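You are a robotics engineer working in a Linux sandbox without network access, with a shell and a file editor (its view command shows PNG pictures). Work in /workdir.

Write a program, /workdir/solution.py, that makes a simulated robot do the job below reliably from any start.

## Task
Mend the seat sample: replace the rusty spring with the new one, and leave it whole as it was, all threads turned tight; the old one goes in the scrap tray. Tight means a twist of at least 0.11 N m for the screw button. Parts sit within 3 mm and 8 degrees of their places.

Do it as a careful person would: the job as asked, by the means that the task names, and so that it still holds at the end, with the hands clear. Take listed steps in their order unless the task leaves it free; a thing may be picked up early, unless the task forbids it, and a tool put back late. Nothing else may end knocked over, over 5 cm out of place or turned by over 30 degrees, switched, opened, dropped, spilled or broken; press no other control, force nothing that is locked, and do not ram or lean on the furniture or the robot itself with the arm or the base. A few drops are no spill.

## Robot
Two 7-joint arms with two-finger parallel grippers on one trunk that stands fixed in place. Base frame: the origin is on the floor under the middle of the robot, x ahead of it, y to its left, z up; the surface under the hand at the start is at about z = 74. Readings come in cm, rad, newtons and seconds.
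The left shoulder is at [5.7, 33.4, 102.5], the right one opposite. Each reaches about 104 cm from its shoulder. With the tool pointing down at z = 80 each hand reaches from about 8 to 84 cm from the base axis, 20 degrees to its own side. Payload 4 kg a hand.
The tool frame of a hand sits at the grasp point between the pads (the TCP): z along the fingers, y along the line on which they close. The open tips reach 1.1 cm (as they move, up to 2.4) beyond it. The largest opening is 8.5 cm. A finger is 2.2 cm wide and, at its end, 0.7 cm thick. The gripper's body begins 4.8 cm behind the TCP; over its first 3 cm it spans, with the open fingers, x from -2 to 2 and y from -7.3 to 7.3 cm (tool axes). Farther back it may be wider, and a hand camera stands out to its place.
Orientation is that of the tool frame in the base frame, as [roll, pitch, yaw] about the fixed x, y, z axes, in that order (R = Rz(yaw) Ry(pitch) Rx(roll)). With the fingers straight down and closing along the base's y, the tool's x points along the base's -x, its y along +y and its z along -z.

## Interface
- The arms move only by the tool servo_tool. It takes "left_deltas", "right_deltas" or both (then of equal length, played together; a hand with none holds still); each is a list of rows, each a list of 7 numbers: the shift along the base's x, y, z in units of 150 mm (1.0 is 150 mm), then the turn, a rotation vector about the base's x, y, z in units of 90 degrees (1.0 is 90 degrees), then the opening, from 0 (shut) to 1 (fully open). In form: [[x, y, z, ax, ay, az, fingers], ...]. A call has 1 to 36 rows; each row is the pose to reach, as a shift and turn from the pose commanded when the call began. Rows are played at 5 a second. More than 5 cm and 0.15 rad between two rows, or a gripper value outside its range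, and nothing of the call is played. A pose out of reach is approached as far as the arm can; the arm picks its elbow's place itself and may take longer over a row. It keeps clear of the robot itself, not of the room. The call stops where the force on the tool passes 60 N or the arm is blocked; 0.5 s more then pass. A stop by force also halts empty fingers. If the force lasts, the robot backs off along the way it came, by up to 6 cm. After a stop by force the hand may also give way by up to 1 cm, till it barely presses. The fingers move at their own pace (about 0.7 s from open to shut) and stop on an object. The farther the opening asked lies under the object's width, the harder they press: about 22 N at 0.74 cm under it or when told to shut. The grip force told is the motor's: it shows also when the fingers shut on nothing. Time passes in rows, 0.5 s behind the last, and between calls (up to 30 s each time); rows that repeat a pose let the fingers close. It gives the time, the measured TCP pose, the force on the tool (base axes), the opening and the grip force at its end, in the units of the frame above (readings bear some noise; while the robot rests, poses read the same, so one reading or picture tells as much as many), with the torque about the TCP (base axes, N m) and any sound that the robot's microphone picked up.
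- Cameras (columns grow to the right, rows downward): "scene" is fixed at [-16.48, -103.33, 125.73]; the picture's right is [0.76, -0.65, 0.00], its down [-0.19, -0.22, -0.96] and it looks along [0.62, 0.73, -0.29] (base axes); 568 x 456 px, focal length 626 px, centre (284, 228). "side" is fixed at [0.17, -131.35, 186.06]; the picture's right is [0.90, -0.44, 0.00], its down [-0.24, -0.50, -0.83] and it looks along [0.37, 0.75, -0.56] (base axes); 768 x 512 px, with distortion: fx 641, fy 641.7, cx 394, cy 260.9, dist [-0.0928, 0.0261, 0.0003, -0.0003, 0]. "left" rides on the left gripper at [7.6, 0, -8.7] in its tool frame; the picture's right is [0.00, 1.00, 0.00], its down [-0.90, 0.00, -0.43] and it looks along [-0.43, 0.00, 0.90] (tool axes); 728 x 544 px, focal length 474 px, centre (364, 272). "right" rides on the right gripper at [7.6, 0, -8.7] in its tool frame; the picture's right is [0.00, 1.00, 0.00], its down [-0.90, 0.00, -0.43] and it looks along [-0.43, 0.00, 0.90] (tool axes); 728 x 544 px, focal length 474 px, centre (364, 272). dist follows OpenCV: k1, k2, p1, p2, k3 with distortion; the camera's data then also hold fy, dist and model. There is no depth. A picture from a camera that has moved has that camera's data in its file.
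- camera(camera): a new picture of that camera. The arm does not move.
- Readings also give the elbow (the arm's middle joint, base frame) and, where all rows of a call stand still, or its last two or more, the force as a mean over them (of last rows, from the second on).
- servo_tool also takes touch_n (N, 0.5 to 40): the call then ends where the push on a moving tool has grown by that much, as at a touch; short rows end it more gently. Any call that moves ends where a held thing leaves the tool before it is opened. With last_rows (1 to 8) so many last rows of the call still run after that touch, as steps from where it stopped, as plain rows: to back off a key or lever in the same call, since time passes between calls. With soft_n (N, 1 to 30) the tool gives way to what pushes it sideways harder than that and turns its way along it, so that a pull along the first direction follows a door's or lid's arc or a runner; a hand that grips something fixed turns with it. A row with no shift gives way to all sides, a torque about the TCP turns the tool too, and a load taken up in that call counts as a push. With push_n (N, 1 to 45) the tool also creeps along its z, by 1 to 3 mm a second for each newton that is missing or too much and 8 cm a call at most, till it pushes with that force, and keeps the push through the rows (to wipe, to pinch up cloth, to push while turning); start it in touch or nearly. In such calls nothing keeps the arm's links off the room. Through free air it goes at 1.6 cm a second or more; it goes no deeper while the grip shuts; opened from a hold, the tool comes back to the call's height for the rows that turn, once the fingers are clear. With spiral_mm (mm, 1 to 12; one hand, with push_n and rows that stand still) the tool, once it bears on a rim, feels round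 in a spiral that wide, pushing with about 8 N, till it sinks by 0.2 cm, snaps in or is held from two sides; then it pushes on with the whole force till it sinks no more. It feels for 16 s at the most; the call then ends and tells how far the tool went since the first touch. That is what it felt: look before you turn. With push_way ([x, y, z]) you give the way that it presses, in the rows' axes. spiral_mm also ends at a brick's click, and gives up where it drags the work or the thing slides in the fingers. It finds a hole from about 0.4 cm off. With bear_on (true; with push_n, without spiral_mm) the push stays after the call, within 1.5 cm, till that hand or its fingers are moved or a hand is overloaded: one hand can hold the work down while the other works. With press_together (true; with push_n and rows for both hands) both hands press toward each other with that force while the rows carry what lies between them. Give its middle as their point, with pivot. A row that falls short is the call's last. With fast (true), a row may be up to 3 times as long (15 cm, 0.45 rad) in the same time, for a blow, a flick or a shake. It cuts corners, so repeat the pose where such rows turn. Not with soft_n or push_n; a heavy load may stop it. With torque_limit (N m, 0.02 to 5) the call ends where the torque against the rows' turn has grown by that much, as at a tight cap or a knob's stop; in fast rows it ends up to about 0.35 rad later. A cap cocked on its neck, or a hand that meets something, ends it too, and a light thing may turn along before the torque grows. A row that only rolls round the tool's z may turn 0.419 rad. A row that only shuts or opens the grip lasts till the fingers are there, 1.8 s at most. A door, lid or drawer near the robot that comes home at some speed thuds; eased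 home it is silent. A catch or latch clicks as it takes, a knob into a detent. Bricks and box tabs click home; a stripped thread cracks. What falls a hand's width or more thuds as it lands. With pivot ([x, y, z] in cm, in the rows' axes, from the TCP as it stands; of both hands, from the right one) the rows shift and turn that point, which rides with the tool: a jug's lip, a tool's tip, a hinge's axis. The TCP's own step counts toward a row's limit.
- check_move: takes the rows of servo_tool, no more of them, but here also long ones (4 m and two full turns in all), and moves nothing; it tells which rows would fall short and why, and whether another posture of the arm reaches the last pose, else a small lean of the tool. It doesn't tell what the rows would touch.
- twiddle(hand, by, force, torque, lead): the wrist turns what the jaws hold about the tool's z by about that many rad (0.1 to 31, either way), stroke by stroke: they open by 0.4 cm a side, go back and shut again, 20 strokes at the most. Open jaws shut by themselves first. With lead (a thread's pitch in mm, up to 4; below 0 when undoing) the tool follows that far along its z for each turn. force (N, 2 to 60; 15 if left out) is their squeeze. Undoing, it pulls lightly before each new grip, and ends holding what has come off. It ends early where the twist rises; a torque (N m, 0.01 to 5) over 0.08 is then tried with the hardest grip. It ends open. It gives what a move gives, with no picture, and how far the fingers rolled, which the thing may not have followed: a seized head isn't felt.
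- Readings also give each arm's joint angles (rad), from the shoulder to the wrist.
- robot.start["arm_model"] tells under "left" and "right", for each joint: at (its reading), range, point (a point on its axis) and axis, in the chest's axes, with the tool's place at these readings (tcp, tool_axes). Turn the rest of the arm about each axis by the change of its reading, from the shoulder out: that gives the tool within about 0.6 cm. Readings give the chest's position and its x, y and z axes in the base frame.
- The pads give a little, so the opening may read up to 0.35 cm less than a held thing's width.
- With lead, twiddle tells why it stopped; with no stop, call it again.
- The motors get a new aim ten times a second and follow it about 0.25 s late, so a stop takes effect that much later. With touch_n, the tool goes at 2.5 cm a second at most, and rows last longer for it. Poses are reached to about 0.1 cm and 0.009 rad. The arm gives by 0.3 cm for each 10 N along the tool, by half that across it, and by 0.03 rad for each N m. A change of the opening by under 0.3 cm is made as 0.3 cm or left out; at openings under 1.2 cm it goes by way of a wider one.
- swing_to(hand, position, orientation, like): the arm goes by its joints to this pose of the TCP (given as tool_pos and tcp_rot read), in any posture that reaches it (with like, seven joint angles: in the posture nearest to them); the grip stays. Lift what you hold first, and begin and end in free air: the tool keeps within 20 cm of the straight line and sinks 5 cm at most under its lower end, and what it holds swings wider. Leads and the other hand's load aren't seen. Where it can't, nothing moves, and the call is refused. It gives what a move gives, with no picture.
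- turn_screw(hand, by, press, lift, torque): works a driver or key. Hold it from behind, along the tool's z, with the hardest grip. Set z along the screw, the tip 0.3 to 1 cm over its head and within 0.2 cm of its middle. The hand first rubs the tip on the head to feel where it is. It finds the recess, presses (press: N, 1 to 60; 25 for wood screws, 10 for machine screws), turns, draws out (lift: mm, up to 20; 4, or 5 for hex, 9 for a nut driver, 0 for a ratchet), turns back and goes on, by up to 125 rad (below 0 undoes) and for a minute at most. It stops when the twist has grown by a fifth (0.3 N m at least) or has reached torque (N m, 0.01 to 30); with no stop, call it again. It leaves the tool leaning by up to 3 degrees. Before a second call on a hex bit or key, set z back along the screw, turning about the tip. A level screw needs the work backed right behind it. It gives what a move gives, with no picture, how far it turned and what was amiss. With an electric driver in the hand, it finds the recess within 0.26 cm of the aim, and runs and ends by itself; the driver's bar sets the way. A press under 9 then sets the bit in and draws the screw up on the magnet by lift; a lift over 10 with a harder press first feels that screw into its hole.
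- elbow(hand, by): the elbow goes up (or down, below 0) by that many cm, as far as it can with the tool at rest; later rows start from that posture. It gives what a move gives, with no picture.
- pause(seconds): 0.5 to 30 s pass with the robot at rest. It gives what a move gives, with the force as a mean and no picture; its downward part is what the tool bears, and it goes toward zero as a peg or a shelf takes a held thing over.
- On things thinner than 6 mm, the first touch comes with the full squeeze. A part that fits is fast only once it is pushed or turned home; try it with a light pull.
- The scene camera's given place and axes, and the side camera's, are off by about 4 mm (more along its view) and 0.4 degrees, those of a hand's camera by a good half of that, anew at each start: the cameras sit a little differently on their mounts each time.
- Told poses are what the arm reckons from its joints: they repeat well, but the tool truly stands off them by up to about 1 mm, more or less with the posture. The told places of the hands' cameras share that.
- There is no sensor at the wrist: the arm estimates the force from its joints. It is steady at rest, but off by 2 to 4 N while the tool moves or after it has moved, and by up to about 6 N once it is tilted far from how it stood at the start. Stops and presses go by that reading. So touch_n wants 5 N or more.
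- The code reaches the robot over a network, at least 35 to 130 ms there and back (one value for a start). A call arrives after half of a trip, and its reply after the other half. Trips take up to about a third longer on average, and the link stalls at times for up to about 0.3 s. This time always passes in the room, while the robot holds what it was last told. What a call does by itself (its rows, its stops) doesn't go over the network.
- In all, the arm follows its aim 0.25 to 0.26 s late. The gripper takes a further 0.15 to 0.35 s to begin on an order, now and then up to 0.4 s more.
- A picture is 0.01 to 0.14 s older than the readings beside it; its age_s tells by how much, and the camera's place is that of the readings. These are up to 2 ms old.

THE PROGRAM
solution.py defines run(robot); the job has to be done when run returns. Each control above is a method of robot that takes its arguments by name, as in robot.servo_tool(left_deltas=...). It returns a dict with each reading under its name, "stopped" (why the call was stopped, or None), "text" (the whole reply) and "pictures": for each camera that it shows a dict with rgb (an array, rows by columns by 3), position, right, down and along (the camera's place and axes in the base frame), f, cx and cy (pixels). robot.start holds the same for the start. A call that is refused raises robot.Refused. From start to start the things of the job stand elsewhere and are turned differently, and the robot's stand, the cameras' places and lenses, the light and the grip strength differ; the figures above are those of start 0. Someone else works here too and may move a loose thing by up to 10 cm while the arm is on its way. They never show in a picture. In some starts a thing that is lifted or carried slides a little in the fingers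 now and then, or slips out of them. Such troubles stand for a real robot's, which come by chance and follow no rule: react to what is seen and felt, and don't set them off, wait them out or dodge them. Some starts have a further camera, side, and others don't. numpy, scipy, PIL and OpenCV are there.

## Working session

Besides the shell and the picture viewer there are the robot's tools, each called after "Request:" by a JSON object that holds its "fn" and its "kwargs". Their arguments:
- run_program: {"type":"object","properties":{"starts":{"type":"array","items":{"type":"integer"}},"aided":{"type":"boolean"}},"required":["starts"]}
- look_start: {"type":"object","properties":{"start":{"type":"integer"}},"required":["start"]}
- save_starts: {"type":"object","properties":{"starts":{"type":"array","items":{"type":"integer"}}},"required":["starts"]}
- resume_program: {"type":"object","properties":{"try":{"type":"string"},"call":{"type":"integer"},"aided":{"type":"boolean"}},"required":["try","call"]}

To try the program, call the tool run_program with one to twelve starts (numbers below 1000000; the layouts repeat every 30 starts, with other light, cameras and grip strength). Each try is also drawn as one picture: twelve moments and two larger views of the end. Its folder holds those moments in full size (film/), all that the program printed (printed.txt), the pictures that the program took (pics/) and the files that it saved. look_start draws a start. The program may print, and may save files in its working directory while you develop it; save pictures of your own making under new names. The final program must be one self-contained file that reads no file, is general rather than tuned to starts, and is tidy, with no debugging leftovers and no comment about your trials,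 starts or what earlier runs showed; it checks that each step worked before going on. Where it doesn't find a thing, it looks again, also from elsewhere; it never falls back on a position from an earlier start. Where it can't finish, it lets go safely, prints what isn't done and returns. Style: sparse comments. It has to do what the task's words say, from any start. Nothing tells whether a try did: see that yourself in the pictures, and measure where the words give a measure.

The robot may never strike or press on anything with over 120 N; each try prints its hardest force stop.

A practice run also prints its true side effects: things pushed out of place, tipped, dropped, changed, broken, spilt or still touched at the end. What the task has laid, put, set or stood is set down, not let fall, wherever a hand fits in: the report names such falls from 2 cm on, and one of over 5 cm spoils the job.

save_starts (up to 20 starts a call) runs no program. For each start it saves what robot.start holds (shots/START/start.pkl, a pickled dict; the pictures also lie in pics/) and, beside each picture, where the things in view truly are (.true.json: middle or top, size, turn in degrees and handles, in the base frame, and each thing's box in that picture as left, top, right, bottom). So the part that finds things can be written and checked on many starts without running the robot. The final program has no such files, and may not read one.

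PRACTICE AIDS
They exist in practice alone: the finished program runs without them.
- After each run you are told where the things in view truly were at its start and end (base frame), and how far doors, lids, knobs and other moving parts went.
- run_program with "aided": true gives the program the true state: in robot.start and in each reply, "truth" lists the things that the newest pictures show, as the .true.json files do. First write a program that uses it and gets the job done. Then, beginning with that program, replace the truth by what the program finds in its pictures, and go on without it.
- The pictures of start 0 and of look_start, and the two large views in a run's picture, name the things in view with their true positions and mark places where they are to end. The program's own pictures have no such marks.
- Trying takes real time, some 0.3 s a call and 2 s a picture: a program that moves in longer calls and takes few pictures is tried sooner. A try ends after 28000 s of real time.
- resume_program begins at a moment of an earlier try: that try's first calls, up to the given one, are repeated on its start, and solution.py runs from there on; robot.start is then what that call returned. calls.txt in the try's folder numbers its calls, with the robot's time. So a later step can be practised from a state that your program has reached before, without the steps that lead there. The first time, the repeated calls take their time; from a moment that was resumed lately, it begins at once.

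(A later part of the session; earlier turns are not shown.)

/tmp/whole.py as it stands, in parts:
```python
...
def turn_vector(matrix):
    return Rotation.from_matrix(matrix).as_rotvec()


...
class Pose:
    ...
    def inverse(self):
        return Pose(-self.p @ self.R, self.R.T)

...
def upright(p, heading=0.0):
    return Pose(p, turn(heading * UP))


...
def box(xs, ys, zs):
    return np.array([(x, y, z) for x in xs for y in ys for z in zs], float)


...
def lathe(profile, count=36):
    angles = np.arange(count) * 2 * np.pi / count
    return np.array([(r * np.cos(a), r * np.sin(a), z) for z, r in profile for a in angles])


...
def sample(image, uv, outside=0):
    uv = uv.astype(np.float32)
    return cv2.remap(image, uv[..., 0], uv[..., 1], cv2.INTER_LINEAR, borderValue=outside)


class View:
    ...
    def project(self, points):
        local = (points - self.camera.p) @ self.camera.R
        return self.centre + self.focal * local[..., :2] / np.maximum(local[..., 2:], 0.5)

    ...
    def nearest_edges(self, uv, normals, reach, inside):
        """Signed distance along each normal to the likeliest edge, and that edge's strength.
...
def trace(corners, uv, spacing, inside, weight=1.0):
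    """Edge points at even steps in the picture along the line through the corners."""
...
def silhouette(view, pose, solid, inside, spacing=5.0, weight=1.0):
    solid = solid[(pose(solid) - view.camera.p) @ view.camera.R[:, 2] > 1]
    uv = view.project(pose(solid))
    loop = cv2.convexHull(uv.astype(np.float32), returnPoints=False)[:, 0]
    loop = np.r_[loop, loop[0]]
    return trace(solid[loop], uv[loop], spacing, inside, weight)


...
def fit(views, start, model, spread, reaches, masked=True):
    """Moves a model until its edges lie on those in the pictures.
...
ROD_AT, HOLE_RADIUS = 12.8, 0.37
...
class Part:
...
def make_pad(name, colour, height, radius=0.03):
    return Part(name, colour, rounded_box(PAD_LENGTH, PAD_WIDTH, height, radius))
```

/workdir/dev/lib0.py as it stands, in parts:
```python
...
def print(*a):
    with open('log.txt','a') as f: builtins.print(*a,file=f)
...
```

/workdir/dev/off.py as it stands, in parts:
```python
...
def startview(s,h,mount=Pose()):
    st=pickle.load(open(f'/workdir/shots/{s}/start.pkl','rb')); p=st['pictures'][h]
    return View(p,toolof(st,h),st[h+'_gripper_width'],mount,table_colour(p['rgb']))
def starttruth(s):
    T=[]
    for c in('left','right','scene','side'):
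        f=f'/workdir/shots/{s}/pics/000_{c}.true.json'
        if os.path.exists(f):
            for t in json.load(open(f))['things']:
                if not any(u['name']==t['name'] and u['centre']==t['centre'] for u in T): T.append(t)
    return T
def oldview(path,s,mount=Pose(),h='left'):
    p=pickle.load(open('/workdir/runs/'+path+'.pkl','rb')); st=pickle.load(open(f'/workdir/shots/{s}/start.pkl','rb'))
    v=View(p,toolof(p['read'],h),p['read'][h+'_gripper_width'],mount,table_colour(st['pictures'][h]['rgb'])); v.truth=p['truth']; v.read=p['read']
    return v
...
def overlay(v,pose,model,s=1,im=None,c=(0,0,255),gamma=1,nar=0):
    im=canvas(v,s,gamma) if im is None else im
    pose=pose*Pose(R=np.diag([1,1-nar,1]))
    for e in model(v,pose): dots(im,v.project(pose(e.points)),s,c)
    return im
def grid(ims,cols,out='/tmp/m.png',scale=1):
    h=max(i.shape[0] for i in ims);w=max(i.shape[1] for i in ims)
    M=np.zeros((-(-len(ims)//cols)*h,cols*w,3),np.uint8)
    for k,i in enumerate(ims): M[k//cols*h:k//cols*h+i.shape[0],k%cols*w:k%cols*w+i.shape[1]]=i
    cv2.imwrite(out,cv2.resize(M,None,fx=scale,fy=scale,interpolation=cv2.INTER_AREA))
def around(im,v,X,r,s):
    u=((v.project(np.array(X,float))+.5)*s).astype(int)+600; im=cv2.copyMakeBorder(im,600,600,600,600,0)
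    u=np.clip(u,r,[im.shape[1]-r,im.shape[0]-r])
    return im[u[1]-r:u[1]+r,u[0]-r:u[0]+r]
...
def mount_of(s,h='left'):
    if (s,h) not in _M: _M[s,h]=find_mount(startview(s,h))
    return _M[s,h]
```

View /tmp/m.png

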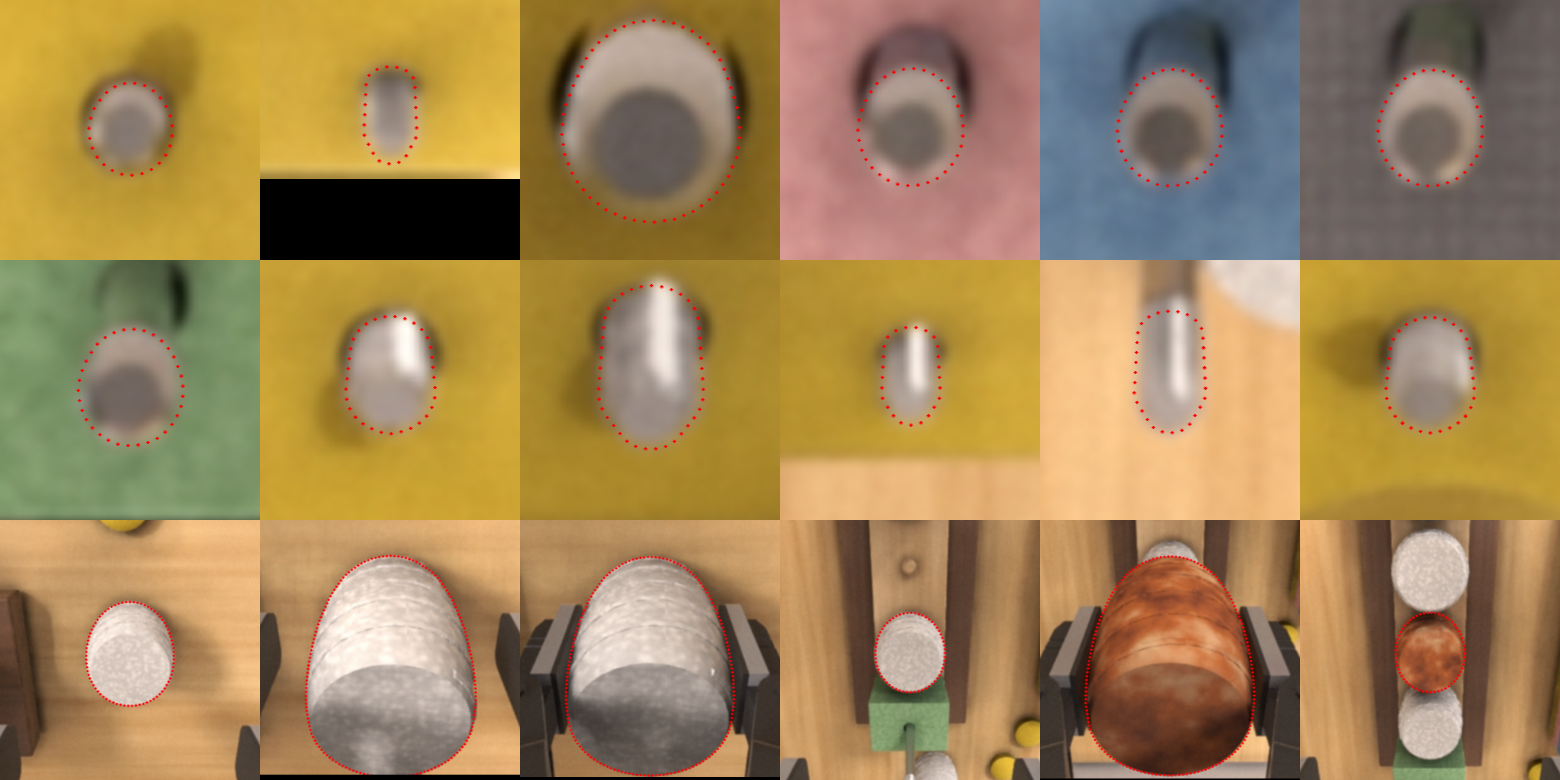

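```bash
cd /workdir && cat > /tmp/t.py <<'EOF'
exec(open('/workdir/dev/off.py').read())
M=mount_of(0)
pads={'cover pad':make_pad('cover','yellow',1.8,.56),'soft foam pad':make_pad('s','pink',1.6),'firm foam pad':make_pad('f','blue',1.8),'felt pad':make_pad('f','grey',1.2)}
ims=[]
def hole(view,pose,P,k,r=.375):
    a=np.linspace(0,2*np.pi,37)
    ring=np.c_[ROD_AT+r*np.cos(a),r*np.sin(a)*k,np.full(37,P.height)]
    return trace(ring,view.project(pose(ring)),3.,P.colour)
L=[('p0','cover pad'),('p1','cover pad'),('g1','soft foam pad'),('h1','soft foam pad'),('g2','firm foam pad'),('h2','firm foam pad'),('g3','felt pad'),('h3','felt pad')]+[(n,'cover pad') for n in('s_0.13_0_0','s_0_0_0.4','t_0_0_0.4','t_0.1_0_-0.3')]
for n,k in L:
    v=oldview('009_start0/'+n,0,M); P=pads[k]; w=v.read['left_gripper_width']
    t=[t for t in v.truth if t['name']==k][0]
    T=v.tool*Pose([-7,0,2.3],np.diag([1,-1,-1]))
    kk=min(1,(w+.1)/5.5); S=P.solid*(1,kk,1)
    model=lambda view,pose:[silhouette(view,pose,S,P.colour),hole(view,pose,P,kk)]
    T=T*Pose([7,0,0]); S=S-[7,0,0]; ROD_AT=12.8-7
    f=fit([v],T,model,(1,.1,.5,.005,.1,.02,.03),(24,12,6,3,2))
    H=v.tool.inverse()*f.pose
    near=f.pose([12.8-7,0,0]); far=f.pose([-12.8-7,0,0])
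    print(n,w,t['centre'],t['tilt'],'| H',H.p,np.degrees(turn_vector(T.R.T@f.pose.R)),'width',round(5.5*kk*(1-f.narrowing),2),round(f.match,2),round(f.seen,2),'near',near.round(2),'far',far.round(2))
    ims.append(overlay(v,f.pose,model,nar=f.narrowing)[:,150:580])
grid(ims,6,scale=.62)
EOF
python3 /tmp/t.py
```

```text
p0 5.52 [60.4, 8.5, 91.7] 0 | H [0.132 0.03  2.248] [-0.091  0.096  0.303] width 5.36 0.9 0.5 near [60.44 21.42 90.95] far [60.53 -4.18 90.87]
p1 5.52 [60.4, 8.6, 96.1] 0 | H [ 0.166 -0.003  2.449] [-0.038  0.231  0.402] width 5.45 0.95 0.5 near [60.42 21.48 95.13] far [60.56 -4.12 95.1 ]
g1 4.37 [60.5, 8.5, 90.0] 0 | H [0.116 0.008 2.572] [-0.   -0.2   0.05] width 4.37 0.91 0.47 near [60.5  21.41 89.02] far [60.58 -4.19 88.98]
h1 4.33 [60.5, 8.5, 95.9] 0 | H [0.111 0.058 2.506] [ 0.023 -0.317  0.077] width 4.28 0.94 0.47 near [60.49 21.38 95.05] far [60.58 -4.22 94.96]
g2 4.37 [60.5, 8.6, 88.3] 0 | H [0.165 0.029 2.688] [-0.016 -0.131  0.576] width 4.35 0.89 0.47 near [60.52 21.47 87.22] far [60.61 -4.13 87.17]
h2 4.37 [60.5, 8.6, 95.9] 0 | H [0.183 0.021 2.704] [ 0.034 -0.43   0.546] width 4.31 0.93 0.47 near [60.51 21.51 94.9 ] far [60.58 -4.09 94.71]
g3 4.56 [60.5, 8.5, 86.8] 0 | H [0.158 0.071 2.704] [ 0.02  -0.247  0.226] width 4.55 0.84 0.5 near [60.56 21.45 86.  ] far [60.66 -4.15 85.84]
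h3 4.51 [60.6, 8.6, 95.6] 0 | H [0.176 0.04  2.773] [ 0.043 -0.051  0.188] width 4.54 0.86 0.5 near [60.57 21.5  94.77] far [60.66 -4.1  94.67]
s_0.13_0_0 5.52 [60.4, 8.4, 91.7] 0 | H [0.105 0.008 2.455] [-0.062  0.119  0.143] width 5.5 0.9 0.5 near [60.43 21.33 90.7 ] far [60.5  -4.27 90.63]
s_0_0_0.4 5.48 [60.5, 8.6, 93.1] 5 | H [0.069 0.039 2.341] [-0.05   4.519  0.123] width 5.42 0.9 0.47 near [60.45 21.35 91.02] far [60.76 -4.15 93.35]
t_0_0_0.4 5.52 [60.5, 8.5, 92.6] 1 | H [0.161 0.022 2.422] [ 0.014 -0.201  0.309] width 5.45 0.96 0.5 near [60.43 21.43 91.74] far [60.67 -4.17 91.52]
t_0.1_0_-0.3 5.52 [60.5, 8.6, 92.5] 1 | H [0.145 0.014 2.431] [-0.087 -0.189  0.348] width 5.45 0.94 0.5 near [60.58 21.47 91.65] far [60.51 -4.13 91.48]
```

View /tmp/m.png

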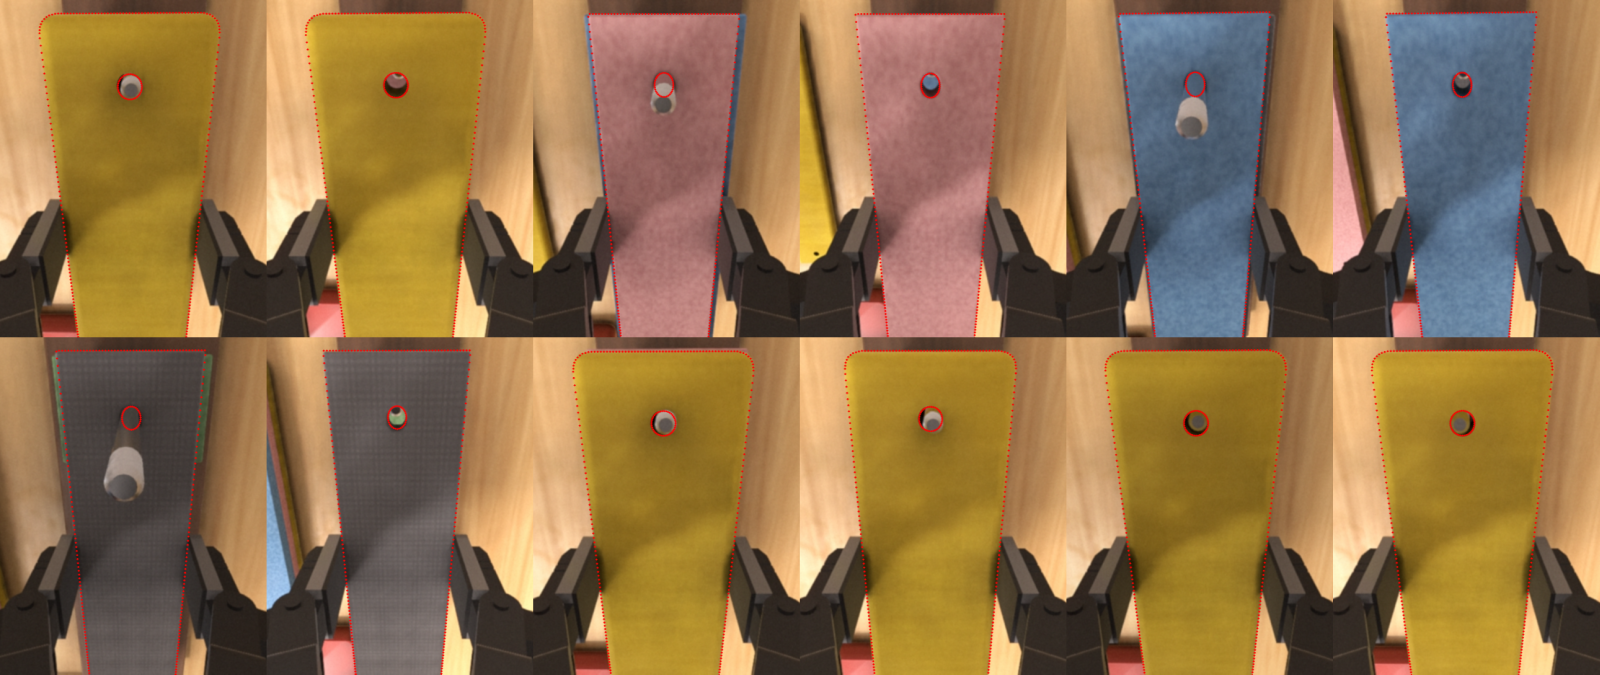

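```bash
cd /workdir
cut -c1-230 runs/012_start4/log.txt | sed 's/p=\[[^]]*\]//; s/el=[0-9.]* //' | tail -48
```

```text
      T screw button [60.5, 21.3, 93.4] -104.0 0 [92.6, 94.3]
      T screw button [60.5, -4.3, 93.4] -90.0 0 [92.6, 94.3]
#29[29.2|79] tight  e=[ 0.  -0.2 -0.2] er=[2. 1. 0.] q7=-0.003 F=[-0.1, -0.7, -0.1] T=[0.34, -0.12, 0.15] w=3.09 gf=38.0 
      T screw button [60.5, 21.3, 93.4] -107.0 0 [92.6, 94.3]
      T screw button [60.5, -4.3, 93.4] -90.0 0 [92.6, 94.3]
#31[30.7|84] tight  e=[ 0.  -0.2 -0.2] er=[2. 1. 5.] q7=0.037 F=[0.0, 2.0, 0.0] T=[-0.2, -0.19, 0.15] w=3.09 gf=38.0 
      T screw button [60.5, 21.3, 93.4] -109.0 0 [92.6, 94.3]
      T screw button [60.5, -4.3, 93.4] -90.0 0 [92.6, 94.3]
#33[32.3|89] tight  e=[ 0.  -0.2 -0.3] er=[2. 1. 4.] q7=0.082 F=[1.8, 1.6, -0.4] T=[-0.04, 0.17, 0.25] w=3.09 gf=37.9 
      T screw button [60.5, 21.3, 93.4] -112.0 0 [92.6, 94.3]
      T screw button [60.5, -4.3, 93.4] -90.0 0 [92.6, 94.3]
#35[33.8|95] tight  e=[ 0.  -0.2 -0.3] er=[2. 1. 3.] q7=0.127 F=[2.6, 0.8, 0.1] T=[-0.21, 0.28, 0.2] w=3.09 gf=37.5 
      T screw button [60.5, 21.3, 93.4] -115.0 0 [92.6, 94.3]
      T screw button [60.5, -4.3, 93.4] -90.0 0 [92.6, 94.3]
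#37[35.3|101] tight  e=[ 0.  -0.2 -0.3] er=[2. 0. 3.] q7=0.173 F=[1.0, 1.3, 0.6] T=[-0.11, 0.18, 0.09] w=3.09 gf=37.7 
      T screw button [60.5, 21.3, 93.4] -118.0 0 [92.6, 94.3]
      T screw button [60.5, -4.3, 93.4] -90.0 0 [92.6, 94.3]
#39[36.8|106] tight  e=[ 0.  -0.2 -0.3] er=[3. 0. 2.] q7=0.216 F=[2.3, 1.7, -0.6] T=[-0.3, 0.34, 0.16] w=3.09 gf=37.8 
      T screw button [60.5, 21.3, 93.4] -121.0 0 [92.6, 94.3]
      T screw button [60.5, -4.3, 93.4] -90.0 0 [92.6, 94.3]
#41[37.9|109] fingers  e=[ 0.  -0.2 -0.3] er=[3. 0. 2.] q7=0.218 F=[2.1, 1.6, -0.6] T=[-0.23, 0.33, 0.09] w=4.2 gf=0.1 
#42[47.4|133] twiddle 0.3  e=[ 0.1 -0.2 -0.6] er=[    4.    -2. -2003.] q7=2.037 F=[0.4, 0.5, -0.5] T=[-0.08, 0.01, 0.12] w=4.59 gf=0.0 
      fingers rolled: 2.007 | strokes: 2
      T screw button [60.5, 21.3, 93.4] 125.0 0 [92.5, 94.3]
      T screw button [60.5, -4.3, 93.4] -90.0 0 [92.6, 94.3]
#44[62.6|165] twiddle 0.5  e=[ 0.2 -0.2 -0.4] er=[    2.     4. -1779.] q7=1.841 F=[2.4, 0.3, -1.2] T=[0.03, 0.29, 0.12] w=4.65 gf=0.1 STOP
      fingers rolled: 0.541 | strokes: 2 | stopped: the twist at the wrist rose to the torque asked for
      T screw button [60.5, 21.3, 93.4] 83.0 0 [92.5, 94.3]
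      T screw button [60.5, -4.3, 93.4] -90.0 0 [92.6, 94.3]
#46[79.3|221] twiddle 0.8  e=[0.4 0.3 0.2] er=[    1.     4. -1631.] q7=1.716 F=[0.4, -0.8, -1.5] T=[0.17, -0.05, 0.01] w=4.56 gf=0.1 STOP
      fingers rolled: 0.838 | strokes: 2 | stopped: the twist at the wrist rose to the torque asked for
      T screw button [60.5, 21.3, 93.4] 81.0 0 [92.5, 94.3]
      T screw button [60.5, -4.3, 93.4] -89.0 0 [92.6, 94.3]
#48[97.2|275] twiddle 1.5  e=[-0.1  0.   0.1] er=[    7.     6. -2546.] q7=2.527 F=[1.7, 0.1, -1.0] T=[0.06, 0.18, -0.01] w=4.41 gf=0.1 
      fingers rolled: 2.007 | strokes: 2
      T screw button [60.5, 21.3, 93.4] 81.0 0 [92.5, 94.3]
      T screw button [60.5, -4.3, 93.4] -89.0 0 [92.6, 94.3]
#50[99.1|278] move  e=[-0.6 -0.5  0.4] er=[   10.     2. -2544.] q7=2.583 F=[1.0, 0.8, -3.4] T=[0.03, -0.03, 0.0] w=0.0 gf=26.8 
#51[101.3|280] move  e=[-0.4 -0.1 -0.1] er=[   14.    -6. -2541.] q7=3.054 F=[3.0, 1.8, -1.1] T=[-0.13, 0.29, 0.16] w=0.0 gf=27.6 
#52[103.9|285] move  e=[-2.6 -1.7  2.2] er=[   39.    -6. -2544.] q7=2.824 F=[-5.2, 0.7, 6.5] T=[0.07, -0.69, 0.42] w=0.0 gf=27.4 
#53[106.6|296] move  e=[-17.8  -6.    2.1] er=[   91.   -21. -2544.] q7=2.812 F=[-4.8, -0.4, 0.0] T=[0.06, -0.42, 0.11] w=0.0 gf=27.1 STOP
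      stopped in row 10 (left hand): the force on the tool changed by as much as was asked; the commanded pose now lies on the row's line, as far along as the tool got
      T seat slat [61.6, 8.4, 80.1] -89.0 0 [79.2, 81.1]
#55[107.7|299] move  e=[3.4 1.9 2.1] er=[-0.  9. -2.] q7=2.742 F=[2.8, 0.8, 0.2] T=[0.12, 0.36, -0.01] w=0.0 gf=27.2 
#56[110.1|301] move  e=[3.2 0.7 3.4] er=[-3.  8. -3.] q7=3.049 F=[1.0, 0.5, -1.3] T=[-0.19, 0.03, -0.01] w=8.52 gf=0.0 
#57[114.4|304] move  e=[ 0.2 -0.5  0.1] er=[ 1.  2. -0.] q7=3.063 el=-60.4 F=[0.8, 0.8, -0.6] T=[0.17, 0.07, -0.07] w=8.52 gf=0.0 
#59[116.0|307] roll -1.57  e=[1.8 0.8 0.9] er=[ -83.   -1. 1261.] q7=3.054 F=[0.9, 1.0, -0.5] T=[-0.12, 0.06, 0.09] w=8.52 gf=0.1 
      left hand out of reach, approached as far as the arm can: row 1 (row 1: joint 6, 7 at its end (1 is at the shoulder); short by 0.1 cm and 0.087 rad)
```

```bash
cd /workdir && cat > /tmp/t.py <<'EOF'
exec(open('/workdir/dev/off.py').read())
from scipy.optimize import minimize
def rms(v,pose,model,reach=3):
    out=[]
    for e in model(v,pose):
        uv=v.project(pose(e.points)); n=(v.project(pose(e.ahead))-uv)[:,::-1]*(1,-1); n/=np.linalg.norm(n,axis=1,keepdims=True)
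        k=sample(v.open,uv[None])[0]>.99
        o,st=v.nearest_edges(uv[k],n[k],reach,e.inside); out.append(np.log1p((o/.8)**2))
    return np.concatenate(out).mean()
def tray(x):
    c=box((-1,1),(-1,1),(0,))*[x[0]/2-x[3],x[1]/2-x[3],0]
    return (c[:,None]+lathe([(0,x[3]),(x[2],x[3])],16)).reshape(-1,3)
C=[]
for s in(0,3,5,8,13,20,25):
    c=[t for t in starttruth(s) if t['name']=='cover pad'][0]['centre']
    C.append((s,[startview(s,h,mount_of(s,h)) for h in('right','left')],upright([c[0]-12,c[1]-27,74])))
ims=[]
def cost(x,show=False):
    tot=0
    for s,vs,T in C:
        P=Part('t','red',tray(x)); f=fit(vs,T,P.model,(2,2,.001,1e-4,1e-4,.2,1e-5),(20,8,3)); tot+=rms(vs[0],f.pose,P.model,5)
        if show: print(s,f.pose.p-T.p,round(f.pose.heading,3),round(f.match,2)); ims.append(around(overlay(vs[0],f.pose,P.model),vs[0],T.p,120,1))
    return tot
x0=np.array([10,11,2.6,1.])
r=minimize(cost,x0,method='Nelder-Mead',options=dict(maxfev=100,initial_simplex=np.vstack([x0,x0+np.diag([.5,.5,.4,.3])]))); print(r.x,r.fun); cost(r.x,True)
for s,vs,T in C[:5]:
    S=upright(T.p+[12,27,0],np.pi/2); P=Part('b',None,box((-18,18),(-5,5),(0,2.6)))
    ims.append(cv2.resize(overlay(vs[1],S,P.model)[150:400,:500],None,fx=.96,fy=.96))
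grid(ims[:6],6,'/tmp/a.png'); grid(ims[7:10],3,'/tmp/b.png'); cv2.imwrite('/tmp/m.png',np.vstack([cv2.imread('/tmp/a.png'),cv2.imread('/tmp/b.png')]))
EOF
python3 /tmp/t.py
```

```text
[10.533 11.019  2.418  0.771] 6.049037758576636
0 [ 0.104 -0.849  0.   ] -0.003 0.6
3 [0.16  0.658 0.   ] 0.003 0.65
5 [ 0.351 -0.643  0.   ] -0.001 0.57
8 [0.299 0.598 0.   ] 0.03 0.71
13 [-0.116  0.179  0.   ] -0.003 0.6
20 [ 0.111 -0.722 -0.   ] -0.004 0.54
25 [ 0.463 -0.896 -0.   ] -0.009 0.44
```

View /tmp/m.png

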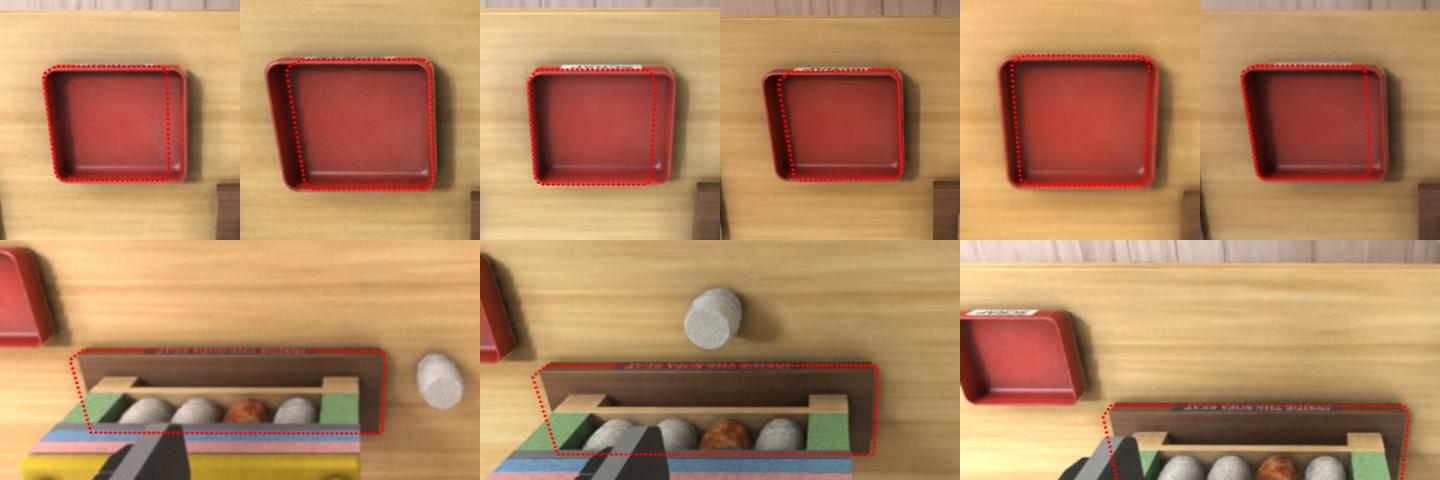

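```bash
cd /workdir && sed -i 's/x0=np.array(\[10,11,2.6,1.\])/x0=np.array([10.5,12.6,2.8,1.])/' /tmp/t.py && python3 /tmp/t.py
```

```text
[10.448 12.794  2.661  1.175] 4.928964327116445
0 [0.057 0.135 0.   ] 0.0 0.72
3 [0.115 0.048 0.   ] 0.001 0.58
5 [ 0.284  0.276 -0.   ] 0.001 0.61
8 [0.42  0.082 0.   ] -0.004 0.74
13 [-0.16   0.116  0.   ] -0.003 0.73
20 [0.077 0.281 0.   ] 0.003 0.65
25 [ 0.407  0.058 -0.   ] 0.006 0.57
```

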